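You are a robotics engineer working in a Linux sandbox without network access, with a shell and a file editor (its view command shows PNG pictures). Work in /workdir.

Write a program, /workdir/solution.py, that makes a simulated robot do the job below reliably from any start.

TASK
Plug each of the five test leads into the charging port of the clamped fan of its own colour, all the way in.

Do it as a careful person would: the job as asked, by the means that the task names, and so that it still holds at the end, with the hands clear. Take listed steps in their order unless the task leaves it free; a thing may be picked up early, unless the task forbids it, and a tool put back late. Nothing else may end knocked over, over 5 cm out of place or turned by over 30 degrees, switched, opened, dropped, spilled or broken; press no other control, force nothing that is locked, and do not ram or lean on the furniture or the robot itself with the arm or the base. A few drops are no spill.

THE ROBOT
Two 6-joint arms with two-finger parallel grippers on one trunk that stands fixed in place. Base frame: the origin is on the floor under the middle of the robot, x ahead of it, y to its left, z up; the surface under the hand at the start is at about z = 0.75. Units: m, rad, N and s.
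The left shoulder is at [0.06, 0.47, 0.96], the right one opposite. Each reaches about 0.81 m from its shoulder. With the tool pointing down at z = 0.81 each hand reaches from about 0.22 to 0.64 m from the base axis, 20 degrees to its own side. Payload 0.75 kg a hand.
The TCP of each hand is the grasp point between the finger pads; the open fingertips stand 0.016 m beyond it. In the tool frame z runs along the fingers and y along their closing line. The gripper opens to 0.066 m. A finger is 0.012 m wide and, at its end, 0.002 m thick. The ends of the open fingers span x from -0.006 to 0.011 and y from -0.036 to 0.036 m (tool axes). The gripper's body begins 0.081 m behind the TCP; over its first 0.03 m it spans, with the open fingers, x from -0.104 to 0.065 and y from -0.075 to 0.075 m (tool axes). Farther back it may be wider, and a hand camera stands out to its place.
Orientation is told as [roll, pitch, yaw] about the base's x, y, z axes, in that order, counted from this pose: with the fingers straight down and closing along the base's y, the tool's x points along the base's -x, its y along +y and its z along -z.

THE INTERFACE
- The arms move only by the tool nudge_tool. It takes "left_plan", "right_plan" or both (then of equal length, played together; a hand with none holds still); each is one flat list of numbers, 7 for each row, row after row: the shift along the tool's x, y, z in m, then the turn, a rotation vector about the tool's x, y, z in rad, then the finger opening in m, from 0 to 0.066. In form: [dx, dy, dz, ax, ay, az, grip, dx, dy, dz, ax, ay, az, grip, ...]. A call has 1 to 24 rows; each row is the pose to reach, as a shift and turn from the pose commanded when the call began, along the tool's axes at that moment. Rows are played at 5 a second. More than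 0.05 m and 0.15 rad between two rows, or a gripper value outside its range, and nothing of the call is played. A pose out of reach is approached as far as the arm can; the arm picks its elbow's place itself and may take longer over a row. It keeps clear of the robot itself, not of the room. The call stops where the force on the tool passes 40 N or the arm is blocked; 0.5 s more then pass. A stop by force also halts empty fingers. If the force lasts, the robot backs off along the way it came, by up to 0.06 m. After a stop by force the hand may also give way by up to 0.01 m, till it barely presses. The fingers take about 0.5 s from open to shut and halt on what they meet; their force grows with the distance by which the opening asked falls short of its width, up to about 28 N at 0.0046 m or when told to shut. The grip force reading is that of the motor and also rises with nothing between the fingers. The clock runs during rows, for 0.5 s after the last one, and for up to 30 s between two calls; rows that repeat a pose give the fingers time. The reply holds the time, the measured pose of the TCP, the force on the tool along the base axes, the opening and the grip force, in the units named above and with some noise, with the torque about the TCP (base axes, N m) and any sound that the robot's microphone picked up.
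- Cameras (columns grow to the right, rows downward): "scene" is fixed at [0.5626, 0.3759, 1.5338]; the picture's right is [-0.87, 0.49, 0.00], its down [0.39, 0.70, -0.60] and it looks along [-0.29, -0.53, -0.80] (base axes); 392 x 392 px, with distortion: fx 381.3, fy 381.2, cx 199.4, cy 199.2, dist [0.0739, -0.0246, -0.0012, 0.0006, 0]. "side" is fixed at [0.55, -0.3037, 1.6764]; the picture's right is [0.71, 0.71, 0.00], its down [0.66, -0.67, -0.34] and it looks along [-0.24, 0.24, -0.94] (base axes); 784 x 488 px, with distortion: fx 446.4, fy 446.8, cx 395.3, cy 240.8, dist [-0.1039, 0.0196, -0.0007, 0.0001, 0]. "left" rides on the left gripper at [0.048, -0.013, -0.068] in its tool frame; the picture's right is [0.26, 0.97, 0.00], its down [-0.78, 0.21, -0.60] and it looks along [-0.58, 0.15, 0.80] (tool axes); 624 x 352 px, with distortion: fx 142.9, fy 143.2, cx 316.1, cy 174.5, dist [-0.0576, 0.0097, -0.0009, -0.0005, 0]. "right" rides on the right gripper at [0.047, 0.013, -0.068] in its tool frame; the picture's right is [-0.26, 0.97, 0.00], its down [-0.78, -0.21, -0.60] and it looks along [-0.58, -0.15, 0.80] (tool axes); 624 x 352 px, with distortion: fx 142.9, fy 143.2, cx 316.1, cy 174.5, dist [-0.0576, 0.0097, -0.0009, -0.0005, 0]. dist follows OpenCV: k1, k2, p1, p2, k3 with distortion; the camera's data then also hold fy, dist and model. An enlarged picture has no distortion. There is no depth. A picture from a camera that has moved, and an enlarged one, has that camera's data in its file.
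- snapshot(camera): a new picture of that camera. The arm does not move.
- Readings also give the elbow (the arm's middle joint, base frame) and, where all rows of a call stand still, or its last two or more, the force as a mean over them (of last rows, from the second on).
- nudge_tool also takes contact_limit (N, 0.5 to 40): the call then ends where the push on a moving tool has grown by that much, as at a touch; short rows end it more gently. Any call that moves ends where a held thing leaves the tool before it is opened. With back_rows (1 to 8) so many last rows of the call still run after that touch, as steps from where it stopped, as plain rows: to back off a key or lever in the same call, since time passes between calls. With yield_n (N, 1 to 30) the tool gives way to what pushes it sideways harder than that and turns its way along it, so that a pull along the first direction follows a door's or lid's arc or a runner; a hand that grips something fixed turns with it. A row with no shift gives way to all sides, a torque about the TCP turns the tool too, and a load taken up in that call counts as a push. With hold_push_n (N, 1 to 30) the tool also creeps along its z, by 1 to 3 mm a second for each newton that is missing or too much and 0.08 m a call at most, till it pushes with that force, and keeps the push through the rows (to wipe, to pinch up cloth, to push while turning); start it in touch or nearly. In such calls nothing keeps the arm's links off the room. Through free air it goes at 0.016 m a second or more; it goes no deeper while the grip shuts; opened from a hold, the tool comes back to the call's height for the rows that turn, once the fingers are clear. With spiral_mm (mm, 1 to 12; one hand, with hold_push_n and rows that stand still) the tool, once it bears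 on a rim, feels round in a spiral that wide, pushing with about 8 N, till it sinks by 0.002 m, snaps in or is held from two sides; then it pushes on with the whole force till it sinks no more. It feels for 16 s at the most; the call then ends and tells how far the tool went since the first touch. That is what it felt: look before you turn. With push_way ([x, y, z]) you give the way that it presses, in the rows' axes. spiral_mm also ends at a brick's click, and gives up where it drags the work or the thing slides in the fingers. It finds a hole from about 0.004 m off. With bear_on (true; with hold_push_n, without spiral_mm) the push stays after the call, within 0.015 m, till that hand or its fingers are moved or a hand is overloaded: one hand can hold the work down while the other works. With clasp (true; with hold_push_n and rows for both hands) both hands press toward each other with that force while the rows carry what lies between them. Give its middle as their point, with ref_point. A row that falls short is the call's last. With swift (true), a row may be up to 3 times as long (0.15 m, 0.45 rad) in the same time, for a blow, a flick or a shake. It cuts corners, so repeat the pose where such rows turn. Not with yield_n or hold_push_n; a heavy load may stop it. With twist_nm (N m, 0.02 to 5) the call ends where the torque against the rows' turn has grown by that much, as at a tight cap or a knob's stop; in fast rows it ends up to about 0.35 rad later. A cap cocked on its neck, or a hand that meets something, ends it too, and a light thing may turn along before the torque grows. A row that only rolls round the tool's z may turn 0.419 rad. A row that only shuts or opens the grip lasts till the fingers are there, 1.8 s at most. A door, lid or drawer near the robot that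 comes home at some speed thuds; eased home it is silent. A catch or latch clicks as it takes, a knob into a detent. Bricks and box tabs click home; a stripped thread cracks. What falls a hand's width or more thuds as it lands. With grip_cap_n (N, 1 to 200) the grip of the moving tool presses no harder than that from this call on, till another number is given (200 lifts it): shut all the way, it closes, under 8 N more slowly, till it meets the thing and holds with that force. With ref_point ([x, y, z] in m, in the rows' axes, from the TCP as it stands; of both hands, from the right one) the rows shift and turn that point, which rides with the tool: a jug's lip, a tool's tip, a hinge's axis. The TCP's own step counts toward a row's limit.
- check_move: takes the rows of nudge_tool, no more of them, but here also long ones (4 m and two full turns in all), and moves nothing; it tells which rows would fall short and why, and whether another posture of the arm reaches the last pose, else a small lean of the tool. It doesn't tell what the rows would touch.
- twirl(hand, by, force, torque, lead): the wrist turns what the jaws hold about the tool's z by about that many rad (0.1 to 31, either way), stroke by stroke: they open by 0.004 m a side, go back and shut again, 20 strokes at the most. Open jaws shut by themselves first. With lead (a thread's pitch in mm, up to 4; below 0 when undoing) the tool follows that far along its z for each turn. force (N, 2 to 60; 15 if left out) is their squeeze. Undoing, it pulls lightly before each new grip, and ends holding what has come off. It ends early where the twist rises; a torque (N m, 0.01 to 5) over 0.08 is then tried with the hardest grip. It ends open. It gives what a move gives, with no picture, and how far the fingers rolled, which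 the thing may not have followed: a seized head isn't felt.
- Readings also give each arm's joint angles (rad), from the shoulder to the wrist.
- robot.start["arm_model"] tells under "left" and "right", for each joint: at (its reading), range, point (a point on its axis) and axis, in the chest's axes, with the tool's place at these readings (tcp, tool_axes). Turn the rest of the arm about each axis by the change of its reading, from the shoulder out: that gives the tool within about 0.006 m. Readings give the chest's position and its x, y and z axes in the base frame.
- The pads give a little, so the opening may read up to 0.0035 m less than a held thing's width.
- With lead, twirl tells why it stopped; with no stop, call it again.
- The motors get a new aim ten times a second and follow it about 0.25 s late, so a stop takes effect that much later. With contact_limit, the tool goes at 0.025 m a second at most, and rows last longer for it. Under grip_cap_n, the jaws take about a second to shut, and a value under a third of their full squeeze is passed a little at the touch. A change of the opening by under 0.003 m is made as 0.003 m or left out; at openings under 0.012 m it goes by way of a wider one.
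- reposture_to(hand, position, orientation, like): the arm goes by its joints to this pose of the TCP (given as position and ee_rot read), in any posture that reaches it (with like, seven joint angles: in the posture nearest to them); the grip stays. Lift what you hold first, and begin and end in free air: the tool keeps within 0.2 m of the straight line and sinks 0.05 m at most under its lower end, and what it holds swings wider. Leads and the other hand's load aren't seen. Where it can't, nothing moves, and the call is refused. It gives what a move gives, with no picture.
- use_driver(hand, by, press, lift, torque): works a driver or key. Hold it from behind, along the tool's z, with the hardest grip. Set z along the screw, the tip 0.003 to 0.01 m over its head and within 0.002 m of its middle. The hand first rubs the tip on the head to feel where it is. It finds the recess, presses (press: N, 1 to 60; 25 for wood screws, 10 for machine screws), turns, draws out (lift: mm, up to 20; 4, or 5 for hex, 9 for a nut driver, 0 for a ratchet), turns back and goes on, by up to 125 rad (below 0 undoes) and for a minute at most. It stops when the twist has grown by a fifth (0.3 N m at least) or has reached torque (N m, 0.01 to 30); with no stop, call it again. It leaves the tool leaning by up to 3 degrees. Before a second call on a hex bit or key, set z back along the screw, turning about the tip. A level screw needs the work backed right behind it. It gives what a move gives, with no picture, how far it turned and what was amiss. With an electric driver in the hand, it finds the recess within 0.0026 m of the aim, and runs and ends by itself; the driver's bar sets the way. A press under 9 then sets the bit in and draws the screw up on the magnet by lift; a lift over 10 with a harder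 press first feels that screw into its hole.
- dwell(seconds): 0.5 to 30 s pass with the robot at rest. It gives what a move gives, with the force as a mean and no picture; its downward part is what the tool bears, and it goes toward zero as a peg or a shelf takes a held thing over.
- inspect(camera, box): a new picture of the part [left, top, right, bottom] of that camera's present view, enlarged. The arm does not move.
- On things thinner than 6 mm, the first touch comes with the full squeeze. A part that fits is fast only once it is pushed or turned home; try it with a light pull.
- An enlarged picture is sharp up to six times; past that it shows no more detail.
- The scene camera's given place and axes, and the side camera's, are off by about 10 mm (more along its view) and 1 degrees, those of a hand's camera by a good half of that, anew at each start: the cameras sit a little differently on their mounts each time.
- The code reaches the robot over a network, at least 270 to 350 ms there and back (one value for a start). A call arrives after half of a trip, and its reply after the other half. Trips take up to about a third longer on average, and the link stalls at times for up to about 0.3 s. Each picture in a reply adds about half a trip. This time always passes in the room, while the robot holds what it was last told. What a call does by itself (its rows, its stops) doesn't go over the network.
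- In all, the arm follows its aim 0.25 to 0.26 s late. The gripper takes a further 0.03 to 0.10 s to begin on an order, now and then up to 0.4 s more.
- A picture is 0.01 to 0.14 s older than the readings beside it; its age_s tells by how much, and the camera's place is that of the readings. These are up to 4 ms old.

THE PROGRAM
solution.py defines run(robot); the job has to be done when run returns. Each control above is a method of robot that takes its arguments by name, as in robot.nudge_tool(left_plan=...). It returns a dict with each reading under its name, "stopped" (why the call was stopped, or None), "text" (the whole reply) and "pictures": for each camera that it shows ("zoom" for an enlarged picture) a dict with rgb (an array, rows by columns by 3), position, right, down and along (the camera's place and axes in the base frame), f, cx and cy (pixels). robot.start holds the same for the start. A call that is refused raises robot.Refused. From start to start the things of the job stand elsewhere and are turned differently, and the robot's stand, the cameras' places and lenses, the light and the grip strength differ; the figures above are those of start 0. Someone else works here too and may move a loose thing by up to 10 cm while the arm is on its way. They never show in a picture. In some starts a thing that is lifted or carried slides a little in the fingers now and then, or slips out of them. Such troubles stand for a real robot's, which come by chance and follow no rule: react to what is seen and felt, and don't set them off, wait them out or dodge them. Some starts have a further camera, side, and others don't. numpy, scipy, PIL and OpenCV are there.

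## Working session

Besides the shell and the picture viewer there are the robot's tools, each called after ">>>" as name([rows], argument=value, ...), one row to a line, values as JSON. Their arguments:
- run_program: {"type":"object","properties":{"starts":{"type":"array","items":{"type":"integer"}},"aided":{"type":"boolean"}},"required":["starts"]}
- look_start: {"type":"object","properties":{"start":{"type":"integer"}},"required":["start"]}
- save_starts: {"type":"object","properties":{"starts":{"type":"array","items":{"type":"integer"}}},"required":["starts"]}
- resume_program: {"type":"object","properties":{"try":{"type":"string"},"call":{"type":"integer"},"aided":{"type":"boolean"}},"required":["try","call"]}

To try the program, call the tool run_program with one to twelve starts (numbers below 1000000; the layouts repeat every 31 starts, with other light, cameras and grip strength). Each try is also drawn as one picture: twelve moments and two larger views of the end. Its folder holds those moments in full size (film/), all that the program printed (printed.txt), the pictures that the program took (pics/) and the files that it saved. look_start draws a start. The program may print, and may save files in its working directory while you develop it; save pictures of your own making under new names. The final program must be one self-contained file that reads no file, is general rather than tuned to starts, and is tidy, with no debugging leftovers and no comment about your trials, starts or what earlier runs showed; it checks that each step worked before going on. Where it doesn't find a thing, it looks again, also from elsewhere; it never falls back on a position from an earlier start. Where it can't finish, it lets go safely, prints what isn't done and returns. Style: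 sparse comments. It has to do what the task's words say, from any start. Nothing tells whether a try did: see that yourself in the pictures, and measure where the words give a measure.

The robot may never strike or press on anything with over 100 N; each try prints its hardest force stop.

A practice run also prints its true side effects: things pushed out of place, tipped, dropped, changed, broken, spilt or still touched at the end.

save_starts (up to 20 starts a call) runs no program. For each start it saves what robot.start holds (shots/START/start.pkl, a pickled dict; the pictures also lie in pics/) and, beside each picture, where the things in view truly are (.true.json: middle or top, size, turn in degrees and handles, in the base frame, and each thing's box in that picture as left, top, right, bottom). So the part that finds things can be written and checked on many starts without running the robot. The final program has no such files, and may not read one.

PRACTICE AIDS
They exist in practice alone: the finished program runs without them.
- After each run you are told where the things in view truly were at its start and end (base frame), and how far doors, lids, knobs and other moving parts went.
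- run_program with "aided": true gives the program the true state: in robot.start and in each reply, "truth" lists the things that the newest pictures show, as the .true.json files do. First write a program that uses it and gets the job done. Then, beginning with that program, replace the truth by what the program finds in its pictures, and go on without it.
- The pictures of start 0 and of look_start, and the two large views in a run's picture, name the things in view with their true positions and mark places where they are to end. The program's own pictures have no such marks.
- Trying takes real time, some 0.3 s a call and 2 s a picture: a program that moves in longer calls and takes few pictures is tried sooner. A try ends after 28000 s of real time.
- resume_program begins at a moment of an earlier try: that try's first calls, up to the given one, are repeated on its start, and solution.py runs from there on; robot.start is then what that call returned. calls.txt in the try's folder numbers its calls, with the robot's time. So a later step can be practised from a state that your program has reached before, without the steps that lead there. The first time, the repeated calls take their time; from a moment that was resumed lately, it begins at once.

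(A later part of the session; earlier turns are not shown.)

```bash
cd /workdir; cat src/g_hand.py
```

```text
# ---------------------------------------------------------------- handling

class Trouble(Exception):
    pass


def port_pose(index, depth=0.0):
    return pose(position=(depth, (index - 2) * PORT_PITCH, 0))


def grip_for(pitch, back=0.0):
    """The tool's pose in a plug's frame: the fingers beside its body, their tips level with its underside."""
    tips = PLUG_MIDDLE + [-0.001 - back, 0, 0.005 * abs(np.sin(pitch)) - BODY[2] / 2]
    return pose(attitude(pitch), tips) @ pose(position=-FINGERTIP)


def backed(tool, distance):
    return tool @ pose(position=-distance * Z)


def room(tool, boxes):
    """The gap that the half-open fingers leave to these boxes, each given as its middle and half size."""
    edges = np.vstack([finger(RELEASE, sign, length)[6:] for length in np.arange(0, 0.08, 0.004) for sign in (-1, 1)])
    points = apply(tool, np.vstack([edges * [1, share, 1] for share in (1, 0.7, 0.4, 0.1)]))
    return min(((np.abs(points - middle) - half).max(1).min() for middle, half in boxes), default=np.inf)


def solids(filled):
    """Boxes around the fixture and the plugs that are in."""
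    boxes = [(port_pose(index, HANDLE[0] / 2)[:3, 3], HANDLE / 2) for index in range(5)]
    boxes += [(port_pose(index, -0.017)[:3, 3], (0.017, 0.007, 0.005)) for index in filled]
    return boxes + [((GROMMET[0] + 0.1, 0, -0.03), (0.105, 0.235, 0.07))]


class Hand:
    """What one arm can do at the fixture. Poses passed in and out are in the fixture's frame."""

    def __init__(self, robot, side):
        self.arm = Arm(robot, side)
        self.survey = None
        self.held, self.colour = None, None

    def world(self, T):
        return self.survey.frame @ T

    def local(self, T):
        return inverse(self.survey.frame) @ T

    def stretch(self, T):
        """How near the arm is to the end of its reach, or its camera to the robot's pedestal."""
        x, _, z = apply(self.world(T), CAMERA_CORNER)
        return max(self.arm.chain.stretch(self.world(T)), REACH - 5 * max(x - PEDESTAL[0], z - PEDESTAL[1]))

    def within_reach(self, T, limit=REACH):
        while self.arm.chain.stretch(T) > limit:
            toward = (self.arm.chain.points[1] - T[:3, 3]) * [1, 1, 0]
            T = moved(T, 0.002 * toward / norm(toward))
        return T

    def above(self, T):
        return self.within_reach(backed(T, max(0, CLEAR_HEIGHT - T[2, 3]) / max(0.6, -T[2, 2])))

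    def travel(self, T):
        """Moves the empty hand, over the fans and cords if it has far to go."""
        arm, target = self.arm, self.within_reach(self.world(T))
        near = norm((target - arm.tool)[:2, 3]) < 0.03
        if not ((near or arm.go(self.above(arm.tool), self.above(target))) and arm.go(target, pace=0.02, rest=1)):
            raise Trouble("the hand was stopped on its way")

    def park(self, shift=(0, 0, 0)):
        arm = self.arm
        clear = self.above(arm.tool)
        higher = self.within_reach(moved(clear, np.array([-0.01, 0, max(0, 0.93 - clear[2, 3])])), 0.955)
        arm.go(clear, higher, pose(attitude(-0.1), np.array([0.31, 0.39 * arm.sign, 1.0]) + shift))

    def best_grip(self, plugs, filled, steepest):
        """The easiest grip that suits a plug at all these places, as (cost, grip); the cost is infinite if none does."""
        best = (np.inf, None)
        cords = [(port_pose(index, -0.05)[:3, 3], (0.025, 0.004, 0.004)) for index in filled]
        for pitch, back in itertools.product(np.arange(-0.05, steepest - 0.01, -0.1), (0, 0.003, 0.006)):
            grip = grip_for(pitch, back)
            stretch = max(self.stretch(plug @ grip) for plug in plugs)
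            cost = 0.25 * abs(pitch - PITCH) + 10 * back + max(stretch, 0.9) + 4 * max(stretch - 0.945, 0)
            if stretch < REACH - 0.003 and cost < best[0]:
                gap = min(room(plug @ grip, solids(filled)) for plug in plugs)
                cost += 30 * max(0.007 - gap, 0) + 10 * max(0.004 - room(plugs[0] @ grip, cords), 0)
                if gap > 0.002 and cost < best[0]:
                    best = (cost, grip)
        return best

    # Calibration

    def find_fingers(self):
        arm, nominal, fits = self.arm, self.arm.mount, []
        for shift in ((0, 0, 0), (0.08, -0.08 * arm.sign, -0.04), (0.04, -0.2 * arm.sign, 0)):
            self.park(shift)
            views = []
            for opening in (0.025, 0.06):
                arm.set_grip(opening)
                views.append(arm.look(apply(arm.tool, FINGERTIP - 0.01 * Z), 3.5))
            fits.append(fit_mount(views, nominal))
            if fits[-1][1] > 0.75:
                break
        arm.mount = max(fits, key=lambda found: found[1])[0]
        log('fingers', [round(f[1], 2) for f in fits], mm(difference(np.eye(4), inverse(nominal) @ arm.mount)))

    def find_fixture(self):
        """Finds the fans and calibrates the arm on their ports. Returns their colours from right to left."""
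        arm, mount = self.arm, self.arm.mount
        for x, y, z, pitch in ((0.33, 0.06, 1.02, -0.3), (0.3, 0.0, 1.05, -0.2), (0.42, 0.08, 1.02, -0.4),
                               (0.34, 0.2, 1.05, -0.3), (0.28, 0.06, 1.0, -0.45)):
            arm.offsets, arm.mount, arm.grip = np.zeros(6), mount, OPEN
            arm.go(self.within_reach(pose(attitude(pitch), (x, y * arm.sign, z)), 0.955), rest=1)
            view = arm.look()
            fans = find_fans(view, arm.camera(view))
            if fans:
                self.survey = Survey(arm, view, fans[1])
                with contextlib.suppress(Trouble):
                    if self.sight_ports():
                        return fans[0]
                self.park()
            log('FIXTURE MISSED', fans)
        raise Trouble("the fans were not found")

    def sight_ports(self):
        arm, survey = self.arm, self.survey
        near = [index for index in range(5)[::-arm.sign] if self.stretch(port_pose(index) @ grip_for(PITCH)) < 0.95]
        outer, middle, inner = (near[0], near[len(near) // 2], near[-1]) if near else (2 + 2 * arm.sign,) * 3
        inward = -arm.sign * Y
        for index, offset, pitch, spread in ((middle, [-0.07, 0, 0.05], -0.4, 0),
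                                             (middle, [-0.04, 0, 0.06] - 0.02 * inward, -0.45, 2),
                                             (outer, [-0.085, 0, -0.01] + 0.01 * inward, -0.35, 0),
                                             (outer, [-0.03, 0, 0.02], -0.35, 0),
                                             (inner, [-0.085, 0, -0.01], -0.35, 0),
                                             (inner, [-0.03, 0, 0.02], -0.35, 0)):
            self.travel(port_pose(index) @ pose(attitude(pitch), offset))
            for other in sorted(range(max(0, index - spread), min(5, index + spread + 1)), key=lambda k: abs(k - index)):
                if spread == 0 or other != index:
                    self.sight_port(other)
            if len(survey.sightings) == 5 and spread:
                return False
        return survey.agreeing() >= max(5, len(survey.sightings) - 7)

    def sight_port(self, index):
        arm, survey = self.arm, self.survey
        here = arm.lens.at(arm.joints, arm.width)
        if survey.hidden(here, index):
            return False
        return survey.sight(arm.look(survey.port(index)[:3, 3], 6 if survey.doubt(here, index) < 0.004 else 3.5), index)

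    def preview(self, index, grip):
        """Sights a port from the posture in which the plug will go in."""
        self.arm.grip = OPEN
        self.travel(port_pose(index, -0.008) @ grip)
        seen = self.sight_port(index)
        log('sight', seen, self.survey.residuals(self.survey.x)[-2:].round(1))

    # Looking for plugs

    def scan(self, y, filled):
        arm = self.arm
        arm.grip = OPEN
        self.travel(self.local(self.within_reach(self.world(pose(attitude(-0.25), (-0.055, y, 0.09))), 0.955)))
        view = arm.look(apply(arm.camera(), (0, -0.62, 1)), 1.8)
        return TableMap(view, self.local(arm.camera(view)), arm.mount, filled)

    def look_at(self, plug, grip, distance=0.03):
        arm = self.arm
        arm.grip = 0.05
        self.travel(backed(plug @ grip, distance))
        view = arm.look(apply(self.world(plug), PLUG_MIDDLE), 6)
        return view, self.local(arm.camera(view))

    def measure_lying(self, plug, grip, colour):
        """A close look at a loose plug: its exact pose, or None."""
        for distance in (0.03, 0.055):
            view, camera = self.look_at(plug, grip, distance)
            found, share = plug_on_table(view, camera, self.arm.mount, plug, colour)
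            log('lying', round(share, 2), mm(apply(found, PLUG_MIDDLE) - [0, 0, LYING]), Rotation.from_matrix(found[:3, :3]).as_euler('xyz').round(2))
            if share > 0.45:
                return found
        return None

    def measure_seated(self, index, grip, colour):
        """A close look at the plug in a port: its pose and how far it is from home, or None."""
        home = self.local(self.survey.port(index)) @ pose(position=TIP[0] * X)
        for distance in (0.03, 0.05):
            view, camera = self.look_at(home, grip, distance)
            found, share = plug_in_port(view, camera, self.arm.mount, home, colour)
            log('seated', colour, round(share, 2), round(colour_share(view, inverse(camera) @ found, colour), 2), mm(difference(home, found)))
            if share > 0.5:
                error = difference(home, found)
                return found, max(-error[0], 0.012 * abs(error[5]))
        return None

    def measure_held(self):
        arm = self.arm
        if arm.width < 0.0095:
            raise Trouble("the plug slipped out")
        view = arm.look(apply(arm.tool @ self.held, PLUG_MIDDLE + 0.002 * X), 6)
        held, share = plug_in_hand(view, arm.mount, self.held, self.colour)
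        log('held', round(share, 2), mm(difference(np.eye(4), inverse(self.held) @ held)), arm.width)
        if share > 0.35:
            self.held = held

    # Moving plugs

    def advance(self, target, point, way, gaps, tolerance):
        """Leads the tool along a line, by way of these distances from the target. True if its point arrives on line."""
        arm = self.arm
        for gap in gaps + gaps[-1:] * 5:
            if not arm.steer(moved(target, -gap * way)):
                raise Trouble("the hand was stopped")
            error = apply(arm.tool, point) - apply(target, point)
            log('  0.0', mm(error + MOUTH * way * (abs(way[2]) < .1)), mm(arm.sag).round(), level=2)
            along = error @ way
            if gap == gaps[-1] and norm(error - along * way) < tolerance and along > -gap - 0.0018:
                return True
        return False

    def grasp(self, plug, grip, colour):
        """Shuts the fingers on a plug; higher up if a cord lies beside it."""
        arm, target = self.arm, self.world(plug @ grip)
        arm.grip = 0.02
        arm.go(backed(target, 0.017), pace=0.008)
        self.advance(target, FINGERTIP, target[:3, 2], [0.014, 0.011, 0.007, 0.0035, 0.001], 0.0012)
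        for again in (True, False):
            arm.set_grip(0.0)
            gap = (apply(arm.tool, FINGERTIP) - apply(target, FINGERTIP)) @ self.world(plug)[:3, :3]
            log('pick', mm(gap), arm.width)
            if 0.0102 < arm.width < 0.0126:
                self.held, self.colour = inverse(grip) @ pose(position=-gap * [1, 0, 1]), colour
                return
            if arm.width < 0.0102 or not again:
                break
            arm.set_grip(0.02)
            arm.go(moved(target, 0.014 * Z), pace=0.005)
            self.advance(target, FINGERTIP, -Z, [0.011, 0.007, 0.0035], 0.0012)
        self.let_go()
        raise Trouble("the fingers did not close on the plug")

    def pick(self, plug, grip, colour):
        self.grasp(plug, grip, colour)
        self.carry(moved(plug, np.array([min(-0.003, -0.015 - plug[0, 3]), 0, 0.02])))
        self.measure_held()

    def plug(self):
        return self.local(self.arm.tool @ self.held)

    def carry(self, *plugs):
        stops = [self.within_reach(self.world(plug @ inverse(self.held)), REACH + 0.005) for plug in plugs]
        if not self.arm.go(*stops, pace=0.012, rest=1):
            raise Trouble("the hand was stopped while carrying")

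    def bring(self, goal, filled):
        """Carries the held plug to the goal, around the plugs that are already in."""
        (x, y, z), end = self.plug()[:3, 3], goal[1, 3]
        passed = [port for port in (port_pose(index)[1, 3] for index in filled) if min(y, end) - 0.04 < port < max(y, end) + 0.04]
        if passed:
            last = end if goal[2, 3] < -0.01 else np.clip(end, min(passed) - 0.04, max(passed) + 0.04)
            stops = [(-0.05, y, z), (-0.05, y, 0.02), (-0.05, last, 0.02)]
        else:
            stops = [(min(x, -0.03), y, max(z, goal[2, 3]))]
        self.carry(*[pose(position=stop) for stop in stops], goal)

    def let_go(self):
        arm = self.arm
        arm.relax()
        arm.set_grip(RELEASE)
        self.held = None
        arm.go(self.within_reach(backed(arm.tool, 0.032)), pace=0.008, rest=1)

    def lay_down(self, spot, filled):
        self.bring(moved(spot, 0.03 * Z), filled)
        self.carry(moved(spot, 0.012 * Z))
        self.advance(self.world(spot @ inverse(self.held)), FINGERTIP, -Z, [0.008, 0.004, 0.0015], 0.005)
        self.let_go()

    # Plugging in

    def from_port(self, index):
        """The shift and turn of the held plug's end from a port's mouth."""
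        return difference(np.eye(4), inverse(self.survey.port(index)) @ self.arm.tool @ self.held)

    def lead_in(self, index, offset):
        """Brings the held plug's end to a port's mouth. True if it arrives on line."""
        port = self.survey.port(index)
        target = port @ pose(position=offset + MOUTH * X) @ inverse(self.held)
        return self.advance(target, self.held[:3, 3], port[:3, 0], [0.014, 0.01, 0.007, 0.004, 0.002, 0.0], 0.0009)

    def press(self, index, offset):
        """Pushes harder step by step, for as long as the plug keeps on line. True once it snaps home."""
        arm, port, push, progress = self.arm, self.survey.port(index), 0.0, 0.0
        arm.sounds = ""
        while push < 32:
            before = self.from_port(index)[0]
            if progress < 0.001:
                push += 2.5
                arm.add_push(self.held[:3, 3], port[:3, 0], 2.5)
            free = arm.steer(port @ pose(position=offset + (before + 0.0006) * X) @ inverse(self.held))
            depth, *aside = self.from_port(index)[:3] - offset
            progress = depth - before
            log(' %4.1f' % push, mm(self.from_port(index)[:3]), arm.force.round(), mm(arm.sag + arm.load).round(), arm.sounds, level=2)
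            jammed = push > 9 and depth < ENTERED or norm(aside) > 0.0016 + 0.15 * max(depth - ENTERED, 0)
            if "snap" in arm.sounds or jammed or not free or depth > TIP[0] + 0.0035 or arm.width < 0.0095:
                break
        arm.relax()
        return "snap" in arm.sounds

    def withdraw(self, index):
        """Draws the held plug straight out of a port."""
        port = self.survey.port(index)
        self.advance(port @ pose(position=-0.014 * X) @ inverse(self.held), self.held[:3, 3], -port[:3, 0],
                     [0.012, 0.008, 0.004, 0.0], 0.003)

    def insert(self, index):
        """Plugs the held plug in and lets go. True if it was heard to snap home."""
        pushes_inside = 0
        for y, z in ((0, 0), (0, 0), (0, 0), (0, 0.8), (0, -0.8), (0.8, 0), (-0.8, 0), (0, 1.5), (0, -1.5)):
            error = self.from_port(index)
            if error[0] > ENTERED + 0.0008 and norm(error[1:3]) < 0.002 and norm(error[3:]) < 0.1:
                pushes_inside += 1
                snapped = self.press(index, error[:3] * [0, 0.5, 0.5])
            else:
                if error[0] > -0.008:
                    self.withdraw(index)
                self.measure_held()
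                tool, offset = port_pose(index, TIP[0]) @ inverse(self.held), np.array([0, y, z]) / 1000
                if room(tool, solids(())) < 0.001 or self.stretch(tool) > REACH + 0.003 or tool[2, 2] > -0.7:
                    raise Trouble("the plug sits badly in the fingers")
                snapped = self.lead_in(index, offset) and self.press(index, offset)
            log('push', snapped, mm(self.from_port(index)[:3]), self.arm.sounds, 'sighted')
            if snapped or pushes_inside == 2:
                self.let_go()
                return snapped
        self.withdraw(index)
        raise Trouble("the plug did not go in")
```

```bash
cd /workdir; cat src/h_job.py src/f_find.py
```

```text
# ---------------------------------------------------------------- the job

def side_of(plug):
    return apply(plug, PLUG_MIDDLE)[1]


def excess(value, scale):
    return (max(value, 0.0) / scale) ** 2


class Job:
    def __init__(self, robot):
        self.robot = robot
        self.hands = [Hand(robot, side) for side in ("left", "right")]
        self.active = None
        self.ports, self.anchors, self.lying = {}, {}, {}
        self.latched, self.seated = set(), set()
        self.misses = {colour: [] for colour in COLOURS}
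        self.failures = dict.fromkeys(COLOURS, 0)

    def use(self, hand):
        if self.active not in (None, hand):
            self.active.park()
        self.active = hand
        return hand

    def prepare(self):
        for hand in self.hands:
            hand.park()
        tables = []
        for hand in self.hands:
            self.use(hand).find_fingers()
            self.ports = {colour: index for index, colour in enumerate(hand.find_fixture())}
            log(hand.arm.side, ' '.join(self.ports), hand.survey.agreeing(), len(hand.survey.sightings) - 5, mm(hand.survey.x[:6]), mm(hand.survey.x[12:16]))
            tables.append(hand.scan(0.1 * hand.arm.sign, ()))
        cords = sum(table.cords() for table in tables)
        self.anchors = {colour: grommet(index) for colour, index in zip(COLOURS, linear_sum_assignment(-cords)[1])}
        log('anchors', linear_sum_assignment(-cords)[1], cords.max(1).round(2))
        self.note(tables)

    def waiting(self):
        return [colour for colour in self.ports if colour not in self.seated]

    def filled(self):
        return [self.ports[colour] for colour in self.seated]

    def home(self, colour):
        return port_pose(self.ports[colour], TIP[0])

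    # Finding plugs

    def sightings(self, tables):
        """The likeliest place of each plug that is still to be found, as (score, pose)."""
        best = {}
        for table in tables:
            for score, colour, plug in table.plugs(self.waiting()):
                score -= 0.3 * sum(norm((plug - miss)[:2, 3]) < 0.015 for miss in self.misses[colour])
                tethered = norm(apply(plug, PLUG_MIDDLE) - self.anchors[colour]) < CORD + 0.02
                if tethered and colour not in self.lying and score > best.get(colour, (0.45,))[0]:
                    best[colour] = (score, plug)
        return best

    def note(self, tables):
        for colour, (score, plug) in self.sightings(tables).items():
            log('  seen', colour, round(score, 2), mm(apply(plug, PLUG_MIDDLE)[:2]), round(heading(plug), 2), level=2)
            if score > 0.65:
                self.lying[colour] = plug

    def search(self, colour, y):
        """Looks for a plug from several places, and last of all in its port."""
        self.lying.pop(colour, None)
        anchor, tables, score = self.anchors[colour][1], [], 0.0
        for y in (y, anchor - 0.04 * np.sign(y - anchor), anchor - 0.12, anchor + 0.1):
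            station = pose(attitude(PITCH), (0, y, 0))
            hand = min(self.hands, key=lambda hand: max(hand.stretch(station), 0.95) + 1e-3 * (hand is not self.active))
            tables.append(self.use(hand).scan(y, self.filled()))
            score, plug = self.sightings(tables).get(colour, (0.0, None))
            if score > 0.8:
                break
        if score:
            log('  seen', colour, round(score, 2), mm(apply(plug, PLUG_MIDDLE)[:2]), round(heading(plug), 2), level=2)
            self.lying[colour] = plug
            return
        self.misses[colour] = []
        if not self.confirm(colour):
            raise Trouble("the plug was not found")

    # Planning

    def overhang(self, colour, y):
        """How much this lead, once plugged in, hinders picking up a plug that lies at y."""
        port, anchor = side_of(self.home(colour)), self.anchors[colour][1]
        toward = np.sign(port - anchor)
        under = min(0.06 + (port - y) * toward, max((y - anchor) * toward - 0.015, 0.06 - abs(y - port)))
        return min(excess(under, 0.015), 6.0)

    def spot_cost(self, colour, y, places, done):
        """How bad it is to lay a plug at y, with the loose plugs at `places` and the leads in `done` plugged in."""
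        anchor = self.anchors[colour][1]
        cost = sum(self.overhang(other, y) for other in done) + 2 * ((y - anchor) * (places[colour] - anchor) < 0)
        cost += excess(abs(y - anchor) - 0.09, 0.03) + excess(abs(y) - 0.23, 0.01)
        cost += sum(excess(0.035 - abs(y - place), 0.01) for other, place in places.items() if other != colour)
        return cost + sum(excess(0.022 - abs(y - anchor[1]), 0.025 if other in done else 0.01)
                          for other, anchor in self.anchors.items())

    def rehearse(self, order):
        """The cost of plugging in this order, and its steps; a plug that a lead would cover is moved aside first."""
        places = {colour: side_of(self.lying[colour]) for colour in order}
        cost, steps, done = 0.0, [], list(self.seated)
        for colour in order:
            port = side_of(self.home(colour))
            beyond = port + np.sign(port - self.anchors[colour][1]) * np.array([0.043, 0.052, 0.063])
            for other in order[order.index(colour) + 1:]:
                effort, y = min((1 + self.overhang(colour, y) + self.spot_cost(other, y, places, done), y) for y in beyond)
                cost += min(effort, self.overhang(colour, places[other]))
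                if effort + self.failures[other] < self.overhang(colour, places[other]):
                    places[other] = y
                    steps.append((other, y))
            start = places.pop(colour)
            cost += 0.1 * sum((side_of(self.home(other)) - start) * (side_of(self.home(other)) - port) < 0 for other in done)
            cost += 0.01 * self.failures[colour] * len(places)
            steps.append((colour, None))
            done.append(colour)
        return cost, steps

    def choose(self, plugs, steepest, hands=None):
        """The hand and grip that suit a plug at all these places, or None."""
        options = [(*hand.best_grip(plugs, self.filled(), steepest), hand) for hand in hands or self.hands]
        cost, grip, hand = min(options, key=lambda option: option[0] + 0.01 * (option[2] is not self.active))
        return None if grip is None else (hand, grip)

    def free_spots(self, colour, near):
        """Places to lay a plug, best first."""
        places = {other: side_of(plug) for other, plug in self.lying.items() if other in self.waiting()}
        places[colour] = self.anchors[colour][1]
        ys = sorted(span(0.24, 0.008), key=lambda y: self.spot_cost(colour, y, places, self.seated) + 10 * abs(y - near))
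        return [lying_at(SPOT_X, y) for y in ys[:30]]

    # Doing

    def take(self, colour, goal, steepest):
        """Looks closely at a plug and picks it up for the goal. None if it lay elsewhere and the plan needs redoing."""
        guess = self.lying[colour]
        hand, grip = self.choose([guess, goal], steepest)
        log('TAKE', colour, hand.arm.side, 'pitch', round(np.arcsin(grip[0, 2]), 2), 'to', mm(goal[:3, 3]))
        if goal[2, 3] > LYING:
            self.use(hand).preview(self.ports[colour], grip)
        plug = self.use(hand).measure_lying(guess, grip, colour)
        if plug is None:
            self.misses[colour].append(guess)
            self.search(colour, side_of(guess))
            return None
        self.lying[colour] = plug
        choice = self.choose([plug, goal], steepest, [hand])
        change = choice and difference(guess @ grip, plug @ choice[1])
        if choice is None or norm(change[:3]) > 0.016 or norm(change[3:]) > 0.4:
            return None
        del self.lying[colour]
        self.misses[colour] = []
        hand.pick(plug, choice[1], colour)
        return hand

    def move(self, colour, spots):
        """Lays a plug at the first of these spots that it can be brought to and plugged in from."""
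        spot = next((spot for spot in spots if self.choose([self.lying[colour], spot], -0.75)
                     and self.choose([spot, self.home(colour)], -0.65)), None)
        if spot is None:
            self.misses[colour].append(self.lying.pop(colour))
            raise Trouble("the plug is out of reach")
        hand = self.take(colour, spot, -0.75)
        if hand:
            hand.lay_down(spot, self.filled())
            self.search(colour, side_of(spot))

    def plug_in(self, colour):
        if not self.choose([self.lying[colour], self.home(colour)], -0.65):
            return self.move(colour, self.free_spots(colour, side_of(self.lying[colour])))
        hand = self.take(colour, self.home(colour), -0.65)
        if hand:
            hand.bring(port_pose(self.ports[colour], -0.018), self.filled())
            self.insert(hand, colour)
            if not self.confirm(colour):
                raise Trouble("the plug did not stay in")

    def insert(self, hand, colour):
        self.latched.discard(colour)
        if hand.insert(self.ports[colour]):
            self.latched.add(colour)

    def confirm(self, colour):
        """Looks whether a plug is straight and all the way in; grips and pushes it anew if not, or if it never snapped."""
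        self.seated.discard(colour)
        index, home = self.ports[colour], [self.home(colour)]
        for regrips in range(4):
            others = [hand for hand in self.hands if hand is not self.active]
            hand, grip = regrips > 0 and self.choose(home, -0.65, others) or self.choose(home, -0.65)
            found = self.use(hand).measure_seated(index, grip, colour)
            if found is None:
                break
            plug, shortfall = found
            if shortfall < 0.002 and colour in self.latched or shortfall < 0.001 and regrips > 1:
                self.latched.add(colour)
                self.seated.add(colour)
                return True
            if regrips < 3:
                hand.grasp(plug, grip, colour)
                self.insert(hand, colour)
        self.latched.discard(colour)
        return False

    def set_down(self):
        """Frees the hand after a trouble: a plug that is still held is laid on the table."""
        hand = self.active
        if hand is None or hand.held is None:
            return
        with contextlib.suppress(Trouble, self.robot.Refused):
            if hand.arm.width > 0.0095:
                spots = [spot for spot in self.free_spots(hand.colour, side_of(hand.plug()))
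                         if hand.stretch(spot @ inverse(hand.held)) < REACH]
                if spots:
                    hand.lay_down(spots[0], self.filled())
        if hand.held is not None:
            hand.let_go()

    def attempt(self, colour, action, *arguments):
        try:
            action(colour, *arguments)
        except (Trouble, self.robot.Refused) as trouble:
            print(f"{colour} lead: {trouble}")
            log('TROUBLE', colour, trouble)
            self.failures[colour] += 1
            self.set_down()

    def step(self):
        """Does the next thing. False if there is nothing left to try."""
        hopeful = [colour for colour in self.waiting() if self.failures[colour] < 7]
        lost = [colour for colour in hopeful if colour not in self.lying]
        known = [colour for colour in hopeful if colour in self.lying]
        if lost and (not known or self.failures[lost[0]] < 4):
            self.attempt(lost[0], self.search, self.anchors[lost[0]][1] - 0.03)
        elif known:
            cost, steps = min(map(self.rehearse, itertools.permutations(known)), key=lambda plan: plan[0])
            log('plan', round(cost, 2), ' '.join(c + ('' if y is None else '>%d' % (y * 1000)) for c, y in steps))
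            colour, y = steps[0]
            if y is None:
                self.attempt(colour, self.plug_in)
            else:
                self.attempt(colour, self.move, [lying_at(SPOT_X, y)])
        return bool(hopeful)

    def work(self):
        self.prepare()
        for _ in range(60):
            if not self.step():
                before = len(self.seated)
                for colour in sorted(self.seated, key=self.ports.get, reverse=self.active.arm.sign > 0):
                    self.attempt(colour, self.confirm)
                if len(self.seated) == before:
                    return


def run(robot):
    job = Job(robot)
    try:
        job.work()
    except (Trouble, robot.Refused) as trouble:
        print("Stopped:", trouble)
    finally:
        job.set_down()
        if job.active:
            job.active.park()
    missing = [colour for colour in COLOURS if colour not in job.seated]
    print("Not plugged in: " + ", ".join(missing) if missing else "All five leads are plugged in.")


# ---------------------------------------------------------------- colours and overviews

def tones(rgb, level):
    """Logarithmic redness, blueness and brightness against the given level."""
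    red, green, blue = np.moveaxis(np.log(rgb + 10), -1, 0)
    return np.stack([red - green, blue - green, green - np.log(level + 10)], -1)


def likeness(tone, colour):
    low, high = COLOURS[colour]
    inside = np.minimum(tone - low, high - tone) / [0.08, 0.08, 0.25]
    return np.clip(inside + 0.5, 0, 1).prod(-1).astype(np.float32)


def top_view(view, camera, xs, ys, height):
    """The picture laid onto a level plane (rows along x), and the pixel that each point came from."""
    points = np.stack(np.broadcast_arrays(xs[:, None], ys, height), -1)
    seen = apply(inverse(camera), points)
    uv = view.project(seen)
    uv[seen[..., 2] < 0.3 * np.linalg.norm(seen, axis=-1)] = -9
    return view.sample(uv), uv


def find_fans(view, camera):
    """The fans' colours from right to left and the rough places of their ports, or None."""
    step = 0.003
    xs, ys = np.arange(0.22, 0.72, step), np.arange(-0.42, 0.42, step)
    rgb, uv = top_view(view, camera, xs, ys, TABLE + PORT_HEIGHT + HANDLE[2] / 2)
    tone = tones(rgb, np.median(view.rgb[:view.size[1] // 3, :, 1]))
    maps = []
    for colour in COLOURS:
        like = likeness(tone, colour) * view.holds(uv)
        handle = cv2.blur(like, (8, 13), anchor=(4, 0))
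        ahead = np.maximum(cv2.blur(like, (8, 6), anchor=(4, 5)), 1.5 * cv2.blur(like, (8, 24), anchor=(4, 23)))
        flanks = (np.roll(handle, 13, 1) + np.roll(handle, -13, 1)) / 2
        maps.append(np.maximum(handle - 0.5 * np.roll(ahead, 4, 0) - 0.5 * flanks, 0))
    maps = np.array(maps)
    near = np.array([cv2.dilate(m, np.ones((3, 3), np.uint8)) for m in maps])
    best = (0.0,)
    for scale, yaw in itertools.product(np.arange(0.8, 1.25, 0.06), np.arange(-0.36, 0.37, 0.06)):
        places = np.round(np.outer(np.arange(-2, 3), [-np.sin(yaw), np.cos(yaw)]) * scale * PORT_PITCH / step).astype(int)
        stack = np.array([np.roll(near, -place, (1, 2)) for place in places])
        total = stack.max(0).sum(0) + stack.max(1).sum(0)
        middle = np.unravel_index(total.argmax(), total.shape)
        table = stack[:, :, middle[0], middle[1]]
        order = linear_sum_assignment(-table)[1]
        if table[range(5), order].sum() > best[0]:
            best = (table[range(5), order].sum(), table[range(5), order].min(), order, places + middle)
    if best[0] == 0 or best[1] < 0.15:
        return None
    ports = []
    for index, (row, column) in zip(*best[2:]):
        rows, columns = np.indices(maps[index].shape)
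        weights = maps[index] ** 6 * (np.hypot(rows - row, columns - column) < 6)
        ports.append([np.average(xs[rows], weights=weights), np.average(ys[columns], weights=weights),
                      TABLE + PORT_HEIGHT])
    return [list(COLOURS)[index] for index in best[2]], np.array(ports), best[1]


class TableMap:
    """The table in front of the fans, from above, in the fixture's frame."""

    STEP = 0.0015

    def __init__(self, view, camera, mount, filled):
        self.xs, self.ys = np.arange(-0.21, 0.1, self.STEP), np.arange(-0.36, 0.36, self.STEP)
        height = 0.005 - PORT_HEIGHT
        rgb, uv = top_view(view, camera, self.xs, self.ys, height)
        points = np.stack(np.broadcast_arrays(self.xs[:, None], self.ys, height), -1)
        rays = points - camera[:3, 3]
        at_face = camera[:3, 3] - rays * camera[0, 3] / np.maximum(rays[..., :1], 1e-3)
        behind_fans = (points[..., 0] > 0) & (at_face[..., 2] > -0.019) & (np.abs(at_face[..., 1]) < 0.24)
        in_box = (points[..., 0] > GROMMET[0] - 0.003) & (np.abs(points[..., 1]) < 0.23)
        in_tool = rays @ camera[:3, :3] @ mount[:3, :3].T
        edge = FINGERTIP + 0.008 * X - mount[:3, 3]
        behind_hand = in_tool[..., 0] * edge[2] < in_tool[..., 2] * edge[0]
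        steep = -rays[..., 2] > 0.55 * np.linalg.norm(rays, axis=-1)
        self.seen = view.holds(uv) & steep & ~(behind_fans | in_box | behind_hand)
        at_ports = camera[:3, 3] - rays * camera[2, 3] / rays[..., 2:]
        for index in filled:
            self.seen &= (at_ports[..., 0] < -0.027) | (np.abs(at_ports[..., 1] - (index - 2) * PORT_PITCH) > 0.01)
        work = self.seen & (points[..., 0] > -0.12) & (np.abs(points[..., 1]) < 0.25)
        level = np.median(rgb[work, 1]) if work.any() else 128
        tone = tones(rgb, level)
        self.like = {colour: likeness(tone, colour) * self.seen for colour in COLOURS}
        table = cv2.medianBlur(rgb[..., 1].astype(np.uint8), 31)
        bright, not_green = tones(rgb, table)[..., 2] - 0.06, tone[..., :2].max(-1) + 0.13
        glare = np.clip(np.minimum(bright, not_green) / 0.08, 0, 1) * self.seen
        self.light = np.max([glare] + [self.like[colour] for colour in ("pink", "yellow", "blue")], 0)

    def shapes(self, mask, count):
        """Patches of a plug's shape, best first, as (score, row, column, yaw)."""
        yaws, scores = np.arange(-8, 8) * np.pi / 16, []
        for yaw in yaws:
            body, *flanks = (cv2.filter2D(mask, -1, self.strip(yaw, 0.011, half, offset))
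                             for offset, half in ((0, 0.0052), (-0.0125, 0.003), (0.0125, 0.003)))
            scores.append(body - 0.5 * np.max(flanks, 0) - 0.5 * np.mean(flanks, 0))
        score, best = np.max(scores, 0) - 0.25 * (self.xs[:, None] < -0.14), np.argmax(scores, 0)
        for _ in range(count):
            row, column = np.unravel_index(score.argmax(), score.shape)
            if score[row, column] > 0.3:
                yield score[row, column], row, column, yaws[best[row, column]]
            cv2.circle(score, (int(column), int(row)), 14, 0, -1)

    def strip(self, yaw, length, width, offset=0.0):
        xs, ys = np.mgrid[-14:15, -14:15] * self.STEP
        along, across = xs * np.cos(yaw) + ys * np.sin(yaw), ys * np.cos(yaw) - xs * np.sin(yaw)
        inside = (np.abs(along) < length) & (np.abs(across - offset) < width)
        return inside / inside.sum()

    def plugs(self, colours):
        """Likely plugs of these colours, as (score, colour, pose); a plug's direction may be reversed.

        Glare can turn a coloured plug white, so white counts a little for the other light colours too."""
        for mask, group in ((self.like["black"], ["black"]), (self.light, ["pink", "yellow", "blue", "white"])):
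            for score, row, column, yaw in self.shapes(mask, 3 + len(group)):
                patch = self.strip(yaw, 0.015, 0.008)
                signs = {colour: cv2.filter2D(self.like[colour], -1, patch)[row, column] for colour in group}
                white = signs.get("white", 0.0)
                signs = {colour: 0.06 * white * ("white" in colours) if colour == "white" else sign + 0.015 * white
                         for colour, sign in signs.items()}
                for colour in set(group) & set(colours):
                    belief = min(1.0, 2 * signs[colour] / (sum(signs.values()) + 0.005))
                    yield score * belief, colour, lying_at(self.xs[row], self.ys[column], yaw)

    def cords(self):
        """How much of each colour (rows) leaves each grommet (columns)."""
        rows = (self.xs > GROMMET[0] - 0.04) & (self.xs < GROMMET[0] - 0.008)
        return np.array([[self.like[colour][rows][:, np.abs(self.ys - grommet(index)[1]) < 0.008].max(1).mean()
                          for index in range(5)] for colour in COLOURS])


def grommet(index):
    return GROMMET + (index - 2) * PORT_PITCH * Y
```

```bash
cd /workdir; cat src/c_port.py src/d_survey.py src/e_plug.py; cat dev/main.py dev/rec.py; cat brief.sh
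```

```text
# ---------------------------------------------------------------- ports

def find_port(view, camera, centre, search):
    """The port near `centre` (both in the fixture's frame): its pixel, apparent scale and contrast, or None."""
    step = 0.00015 if search < 0.008 else 0.00025
    n = int((search + 0.008) / step)
    ys, zs = np.meshgrid(*[np.arange(-n, n + 1) * step] * 2)
    to_camera = inverse(camera)
    uv = view.project(apply(to_camera, centre + ys[..., None] * Y + zs[..., None] * Z))
    grey = cv2.GaussianBlur(view.rgb.mean(2), (0, 0), 0.7)
    flat = view.sample(uv, grey)
    allowed = cv2.erode(view.holds(uv, 1).astype(np.uint8), np.ones((int(0.006 / step), int(0.012 / step)), np.uint8))
    allowed = (allowed > 0) & (np.hypot(ys, zs) <= search)
    best = (0.0,)
    for scale in (0.86, 0.93, 1.0, 1.07, 1.15) if search >= 0.008 else (1.0,):
        a, b = PORT_HALF * scale / step
        odd = lambda size: int(size / 2) * 2 + 1
        inner = np.log(cv2.blur(flat ** 2, (odd(1.8 * a), odd(1.5 * b))) ** 0.5 + 12)
        rim = PORT_RIM * scale / step
        level = np.log(cv2.blur(flat, (odd(1.8 * a), odd(0.6 * rim))) + 12)
        upright = np.log(cv2.blur(flat, (odd(0.6 * rim), odd(1.5 * b))) + 12)
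        sides = [np.roll(level, s * round(b + rim / 2), 0) for s in (-1, 1)]
        sides += [np.roll(upright, s * round(a + rim / 2), 1) for s in (-1, 1)]
        score = np.where(allowed, 0.7 * np.min(sides, 0) + 0.3 * np.mean(sides, 0) - inner, 0)
        row, column = np.unravel_index(score.argmax(), score.shape)
        best = max(best, (score[row, column], row, column, a, b))
    if best[0] < 0.42:
        return None
    score, row, column, a, b = best
    middle, half = np.array([column, row], float), np.array([a, b])
    for axis in (0, 1, 0, 1):
        lo, hi = np.round(middle[1 - axis] + np.array([-0.65, 0.65]) * half[1 - axis]).astype(int)
        slope = np.gradient((flat if axis == 0 else flat.T)[lo:hi + 1].mean(0))
        edges = []
        for sign in (-1, 1):
            near = round(middle[axis] + sign * half[axis]) + np.arange(-round(0.0007 / step), round(0.0005 / step) + 1)[::sign] * sign
            edges.append(peaks(near.astype(float), sign * slope[np.clip(near, 0, 2 * n)][None])[0][0])
        middle[axis], half[axis] = np.mean(edges), (edges[1] - edges[0]) / 2
    spot = centre + np.r_[0, (middle - n) * step]
    return view.project(apply(to_camera, spot)), half * step / PORT_HALF, score, spot


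class Survey:
    """The row of ports as one arm sees it. Fitting it also calibrates that arm's joints and camera."""

    SIGMA = np.r_[0.02, 0.012, 0.012, 0.045, 0.035, 0.045, [0.0006] * 3, [0.002] * 3,
                  0.05, 0.05, 0.0004, 0.08, [0.0003] * 15]

    def __init__(self, arm, overview, ports):
        self.arm, self.mount = arm, arm.mount
        self.x = self.prior = np.r_[np.zeros(12), ports.mean(0), np.zeros(16)]
        pixels = overview.project(apply(inverse(arm.camera(overview)), ports))
        self.sightings = [(overview, index, uv, 6.0) for index, uv in enumerate(pixels)]
        self.refit()

    @property
    def frame(self):
        """The fixture's frame: at the middle port, x into it, z up."""
        return pose(turn(self.x[15] * Z), self.x[12:15])

    def port(self, index, x=None):
        """A port's pose: x points into it, z up."""
        x = self.x if x is None else x
        offset = (index - 2) * PORT_PITCH * Y + x[16 + 3 * index:19 + 3 * index]
        return pose(turn(x[15] * Z), x[12:15]) @ pose(position=offset)

    def camera(self, view, x):
        return self.arm.chain.tool(view.joints + x[:6]) @ self.mount @ twist(x[6:12])

    def doubt(self, view, index):
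        """How far from its expected place, within the fan's face, the port may appear in this view."""
        def seen(x):
            return apply(inverse(self.camera(view, x)), self.port(index, x)[:3, 3])

        camera = inverse(self.port(index)) @ self.camera(view, self.x)

        def on_face(x):
            ray = camera[:3, :3] @ seen(x)
            return (camera[:3, 3] - ray * camera[0, 3] / ray[0])[1:]

        J = np.array([on_face(self.x + step) for step in 1e-6 * np.eye(len(self.x))]).T * 1e6
        return np.sqrt(np.linalg.eigvalsh(J @ self.covariance @ J.T).max())

    def hidden(self, view, index):
        camera = self.camera(view, self.x)
        rim = apply(self.port(index), [[0, y, z] for y in (-0.0065, 0, 0.0065) for z in (-0.003, 0.003)])
        uv = view.project(apply(inverse(camera), rim))
        return not (view.holds(uv) & clear_of(finger_shapes(view, self.arm.mount), uv, 0)).all()

    def sight(self, view, index):
        """Looks for a port in a view and takes it into the fit if it agrees with the rest."""
        if self.hidden(view, index):
            return False
        search = min(0.035, 0.0015 + 3 * self.doubt(view, index))
        found = find_port(view, inverse(self.port(index)) @ self.camera(view, self.x), np.zeros(3), search)
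        if found is None:
            return False
        self.sightings.append((view, index, found[0], 1.0))
        self.refit()
        return True

    def residuals(self, x):
        cameras = {id(view): inverse(self.camera(view, x)) for view, *_ in self.sightings}
        ports = [self.port(index, x)[:3, 3] for index in range(5)]
        return np.concatenate([(view.project(apply(cameras[id(view)], ports[index])) - uv) / noise
                               for view, index, uv, noise in self.sightings])

    def refit(self):
        self.x, self.covariance = fit(self.residuals, self.x, self.prior, self.SIGMA, 1, soft=1000)
        self.x, self.covariance = fit(self.residuals, self.x, self.prior, self.SIGMA, 2, soft=3)
        self.arm.offsets, self.arm.mount = self.x[:6], self.mount @ twist(self.x[6:12])

    def agreeing(self):
        """How many close sightings the fit explains."""
        return int(np.sum(np.linalg.norm(self.residuals(self.x).reshape(-1, 2)[5:], axis=1) < 3))


# ---------------------------------------------------------------- plugs
# A plug's frame lies in the middle of its metal end, x pointing out of it, z across its flat side.

def lying_at(x, y, yaw=0.0):
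    """The pose, in the fixture's frame, of a plug flat on the table with its middle at this place."""
    return pose(turn(yaw * Z), (x, y, LYING)) @ pose(position=-PLUG_MIDDLE)


def plug_parts():
    """Corners of the body, the metal tip and the strain relief."""
    signs = grid((-1, 1), (-1, 1), (-1, 1))
    octant = np.array([v for v in itertools.product(range(5), repeat=3) if sum(v) == 4])
    rounded = BODY / 2 - BODY_ROUND + BODY_ROUND * octant / np.linalg.norm(octant, axis=1)[:, None]
    body = (signs[:, None] * rounded).reshape(-1, 3) + PLUG_MIDDLE
    section = signs[:4] * (Y + Z)
    tip = np.vstack([section * TIP / 2 - TIP[0] * X, section * TIP / 2 - TIP_CHAMFER[0] * X,
                     section * (TIP / 2 - TIP_CHAMFER)])
    angles = np.arange(16) * np.pi / 8
    ring = np.c_[np.zeros(16), np.cos(angles), np.sin(angles)]
    relief = np.vstack([ring * 0.003, ring * 0.00225 - RELIEF * X]) - (TIP[0] + BODY[0]) * X
    return body, tip, relief


def plug_edges(view, T, spacing):
    """Points of the visible outline of a plug at pose T in the camera's frame, and their normals in the picture."""
    parts = plug_parts()
    body, _, relief = (uv[hull(uv)] for uv in (view.project(apply(T, corners)) for corners in parts))
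    edges = []
    for corners, cover in zip(parts, (relief, body, None)):
        weights, normals = outline(view, apply(T, corners), spacing)
        points = weights @ corners
        if cover is None:
            keep = weights[:, :16].any(1) & weights[:, 16:].any(1)
        else:
            keep = depth_in(cover, view.project(apply(T, points))) < -0.0004 * view.f[0] / T[2, 3]
        edges.append(np.c_[points, normals][keep])
    return np.hsplit(np.vstack(edges), [3])


def clear_of(shapes, uv, margin):
    clear = np.ones(uv.shape[:-1], bool)
    for shape in shapes:
        clear &= depth_in(shape, uv) < -margin
    return clear


def colour_mask(view, colour):
    return likeness(tones(view.rgb, np.median(view.rgb[..., 1])), colour)


def search_plug(view, T, trials, blockers, colour, blur=0.2):
    """Of the trial twists of a plug about its middle, the one whose outline best fits the edges and the colour."""
    scale = view.f[0] / T[2, 3] / 1000
    image = cv2.GaussianBlur(np.dstack([np.sqrt(view.rgb), colour_mask(view, colour)]), (0, 0), blur * scale + 0.4)
    points, normals = plug_edges(view, T, 3.5 * blur * scale)
    turned = (points - PLUG_MIDDLE) @ Rotation.from_rotvec(trials[:, 3:]).as_matrix().transpose(0, 2, 1)
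    uv = view.project(apply(T, turned + trials[:, None, :3] + PLUG_MIDDLE))
    gap = (1.75 * blur * scale + 0.5) * normals
    step = view.sample(uv - gap, image) - view.sample(uv + gap, image)
    score = np.minimum(np.linalg.norm(step[..., :3], axis=2), 2.0) + 2 * step[..., 3]
    usable = view.holds(uv, 2) & clear_of(blockers, uv, 0.2 * scale)
    best = trials[np.where(usable, score, 1.0).mean(1).argmax()]
    return T @ pose(position=PLUG_MIDDLE) @ twist(best) @ pose(position=-PLUG_MIDDLE)


def fit_plug(view, T, expected, sigma, blockers):
    """Fits a plug's outline, starting at T. Poses are in the camera's frame; sigma is in the plug's.

    Returns the pose and the share of the outline that was found."""
    image = cv2.GaussianBlur(np.sqrt(view.rgb), (0, 0), 0.8)
    scale = view.f[0] / T[2, 3] / 1000
    middle = pose(position=PLUG_MIDDLE)
    x = difference(np.eye(4), inverse(expected @ middle) @ T @ middle)
    for reach in np.array([0.7, 0.5, 0.3, 0.2]) * scale + 1:
        points, normals = plug_edges(view, T, 0.2 * scale + 1)
        uv = view.project(apply(T, points))
        usable = view.holds(uv, reach) & clear_of(blockers, uv, 0.2 * scale)
        if usable.sum() < 20:
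            return T, 0.0
        points, normals, uv = points[usable], normals[usable], uv[usable]
        offsets, values = profiles(view, image, uv, normals, round(reach))
        shift, strength = peaks(offsets, np.linalg.norm(np.gradient(values, axis=1), axis=2))
        found = uv + shift[:, None] * normals
        trust = np.clip(strength / 0.2, 0, 1)

        def residuals(x):
            uv = view.project(apply(expected @ middle @ twist(x), points - PLUG_MIDDLE))
            return ((uv - found) * normals).sum(1) * trust / 2

        x, _ = fit(residuals, x, 0, sigma, 3, soft=max(0.35, reach / 10))
        T = expected @ middle @ twist(x) @ inverse(middle)
    return T, float(np.mean((np.abs(residuals(x)) < 0.5 * trust) & (trust > 0.4)))


def finger_shapes(view, mount, signs=(-1, 1)):
    shapes = [view.project(apply(inverse(mount), finger(view.width, sign, 0.055))) for sign in signs]
    return [uv[hull(uv)] for uv in shapes]


def plug_in_hand(view, mount, expected, colour):
    """The held plug's pose in the tool's frame, and the share of its outline that was found."""
    blockers = finger_shapes(view, mount, [np.sign(mount[1, 3])])
    T = inverse(mount) @ expected
    trials = grid(span(0.0105, 0.0007), [0], span(0.0045, 0.0009), [0], span(0.5, 0.1), [0])
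    found, share = fit_plug(view, search_plug(view, T, trials, blockers, colour), T,
                            [0.004, 0.0003, 0.002, 0.02, 0.15, 0.02], blockers)
    return mount @ found, share


def plug_in_port(view, camera, mount, home, colour):
    """The pose of a plug that is in its port, straight or askew, and the share of its outline that was found."""
    fingers, expected = finger_shapes(view, mount), inverse(camera) @ home
    straight = grid(span(0.0035, 0.0005) - 0.002, span(0.001, 0.0005), [0], [0], [0], [0])
    T = search_plug(view, expected, straight, fingers, colour)
    T, share = fit_plug(view, T, expected, [0.003, 0.0005, 0.0003, 0.02, 0.03, 0.02], fingers)
    if share < 0.6:
        askew = grid(span(0.0035, 0.0007) - 0.002, span(0.001, 0.001), [0], [0], span(0.2, 0.05), span(0.25, 0.025))
        askew[:, :3] += np.cross(askew[:, 3:], PLUG_MIDDLE)
        other = search_plug(view, expected, askew, fingers, colour)
        other, other_share = fit_plug(view, other, other, [0.003, 0.001, 0.001, 0.05, 0.05, 0.05], fingers)
        if other_share > share + 0.15:
            T, share = other, other_share
    return camera @ T, share


def colour_share(view, T, colour):
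    """How much of a plug's body has this colour."""
    uv = view.project(apply(T, plug_parts()[0]))
    inside = cv2.fillConvexPoly(np.zeros(view.rgb.shape[:2], np.uint8), np.round(uv[hull(uv)]).astype(np.int32), 1)
    return float((colour_mask(view, colour) * inside).sum() / (inside.sum() + 1))


def plug_on_table(view, camera, mount, guess, colour):
    """A loose plug's pose near the guess, flat or propped on a cord, and the share of its outline that was found."""
    fingers, fits = finger_shapes(view, mount), []
    level = inverse(camera) @ lying_at(*apply(guess, PLUG_MIDDLE)[:2], heading(guess))
    for end, propped in itertools.product((np.eye(4), pose(turn(np.pi * Z), 2 * PLUG_MIDDLE)), (0, 1)):
        heights, lifts = ((0.004, 0.01), span(0.002, 0.002)) if propped else ([0], [0])
        coarse = grid(span(0.014, 0.002), span(0.014, 0.002), heights, [0], [0], span(0.45, 0.15))
        fine = grid(span(0.003, 0.00075), span(0.0015, 0.00075), lifts, [0], [0], span(0.12, 0.06))
        T = search_plug(view, search_plug(view, level @ end, coarse, fingers, colour, 0.5), fine, fingers, colour)
        sigma = [0.003, 0.003, 0.003, 0.08, 0.08, 0.1] if propped else [0.003, 0.003, 0.0005, 0.02, 0.02, 0.1]
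        for _ in range(1 + propped):
            T, share = fit_plug(view, T, T, sigma, fingers)
        if not propped or apply(camera @ T, PLUG_MIDDLE)[2] > LYING - 0.002:
            fits.append((share * min(1.0, 3 * colour_share(view, T, colour) ** 2) - 0.05 * propped, len(fits), T))
    share, _, T = max(fits)
    return camera @ T, share
def main(R):
    final_run(R)


import pickle, time, sys, base64, zlib
np.set_printoptions(precision=4, suppress=True, linewidth=170)
LOG = []
class Rec:
    def __init__(s, robot):
        s._r = robot; s.start = robot.start; s.Refused = robot.Refused; s.n = 0; s.truth = robot.start.get('truth'); s.tag = ''
        LOG.append(dict(name='start', kw={}, r=robot.start, tag=''))
    def __getattr__(s, name):
        f = getattr(s._r, name)
        def call(**kw):
            r = f(**kw); s.n += 1
            if r.get('truth'): s.truth = r['truth']
            fr = sys._getframe(1); names = []
            while fr and len(names) < 7: names.append(fr.f_code.co_name); fr = fr.f_back
            tag = next((n for n in names if n not in ('look', '_hook', 'look_at', 'play', 'go', 'call')), '')
            LOG.append(dict(name=name, kw=kw, r=r, tag=s.tag or tag))
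            if name == 'nudge_tool' and [l for l in extra(r) if not l.startswith('stops so far')]: log('   !', tag, *extra(r))
            return r
        return call
REC = []
def log(*a, level=1):
    t = ' '.join(str(x) for x in a); n = REC[0].n if REC else 0
    open('full.txt', 'a').write(f'[{n}] {t}\n')
def save(): pickle.dump(LOG, open('log.pkl', 'wb'))
def tru(T, name):
    for t in T or []:
        if t['name'] == name: return t
def mm(v): return np.round(np.asarray(v) * 1000, 1)
def extra(r): return [l for l in r['text'].split('\n') if not l.startswith(('left_', 'right_', 'chest', 'clock')) and 'joints allow' not in l]
def dump(name, **objs):
    for o in objs.values():
        if isinstance(o, Arm): o._robot, o.robot = o.robot, None
    import copy
    def plain(o):
        if isinstance(o, (Arm, Chain, View, Survey)): return ('obj', type(o).__name__, {k: plain(v) for k, v in o.__dict__.items() if k not in ('robot', '_robot', 'arm', 'rgb', 'reply')})
        if isinstance(o, (list, tuple)): return type(o)(plain(v) for v in o)
        return o
    pickle.dump({k: plain(v) for k, v in objs.items()}, open(name, 'wb'))
    for o in objs.values():
        if isinstance(o, Arm): o.robot = o._robot
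def undump(data):
    def build(o):
        if isinstance(o, tuple) and len(o) == 3 and isinstance(o[0], str) and o[0] == 'obj':
            n = globals()[o[1]].__new__(globals()[o[1]]); n.__dict__.update({k: build(v) for k, v in o[2].items()}); return n
        if isinstance(o, (list, tuple)): return type(o)(build(v) for v in o)
        return o
    return {k: build(v) for k, v in pickle.loads(data).items()}
_look = Arm.look
def _hook(arm, *a, **k):
    v = _look(arm, *a, **k); fr = sys._getframe(1); loc = {}
    for _ in range(4):
        for key in ('self', 'plug', 'colour', 'index'):
            if fr and key in fr.f_locals: loc.setdefault(key, fr.f_locals[key])
        fr = fr and fr.f_back
    h = loc.pop('self')
    if getattr(h, 'survey', None): LOG[-1]['ctx'] = dict(dict(camera=h.local(arm.camera(v)), mount=arm.mount, width=v.width, frame=h.survey.frame, held=h.held, side=arm.side, colour=h.colour), **loc)
    return v
final_run = run
def run(robot):
    Arm.look = _hook
    R = Rec(robot); REC.append(R)
    try: main(R)
    finally: save()
#!/bin/bash
# usage: brief.sh RUNPREFIX  -> compact digest of each start
for d in /workdir/runs/$1_start*; do echo "== $(basename $d)"; python3 - $d <<'P'
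import sys,re
out=[]
for l in open(sys.argv[1]+'/full.txt'):
    n,t=l.rstrip().split('] ',1); n=n[1:]; w=t.split()
    nums=lambda s:[float(x) for x in re.findall(r'-?\d+\.?\d*',s)]
    if w[0] in('TAKE',): out.append(f"\n{n}:{w[1]} {w[2][0]}{w[4]} {'in' if abs(nums(t)[-1])<1 else 'mv'}")
    elif w[0]=='lying': out.append(f"L{w[1]}")
    elif w[0]=='pick': v=nums(t); out.append(f"P({v[0]:.0f},{v[1]:.0f},{v[2]:.0f} w{v[3]*1000:.1f})")
    elif w[0]=='held': v=nums(t); out.append(f"H{w[1]}"+(f"[dx{v[1]:.0f} dz{v[3]:.0f} p{v[5]:.0f}]" if max(abs(v[1]),abs(v[3]))>2.5 or abs(v[5])>120 else ''))
    elif w[0]=='push': v=nums(t); out.append(('OK' if w[1]=='True' else 'FAIL')+f"({v[0]},{v[1]},{v[2]})"+('' if 'snap' in t or w[1]!='True' else 'nosnap')+('' if 'sighted' in t else 'u'))
    elif w[0]=='seated': v=nums(t); out.append(f"S{w[1][:2]}{w[2]}/{v[2]}")
    elif w[0]=='sight' and (w[1]!='True' or max(map(abs,nums(t)))>2.5): out.append(t.replace(' ',''))
    elif w[0]=='!' and 'snap' not in t: out.append(f"\n  {n} "+re.sub(r'stops so far: \d+, the hardest at \d+ N','',t).strip()[:110]+'\n')
    elif w[0] in('TROUBLE','FIXTURE','ERR'): out.append(f"\n  {n} "+t[:100])
    elif w[0] in('left','right'): out.append(f"{w[0]} {w[6]}/{w[7]}")
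    elif w[0]=='fingers': out.append('F'+t[8:t.index(']')+1].replace('np.float64',''))
print(' '.join(out))
P
done
```

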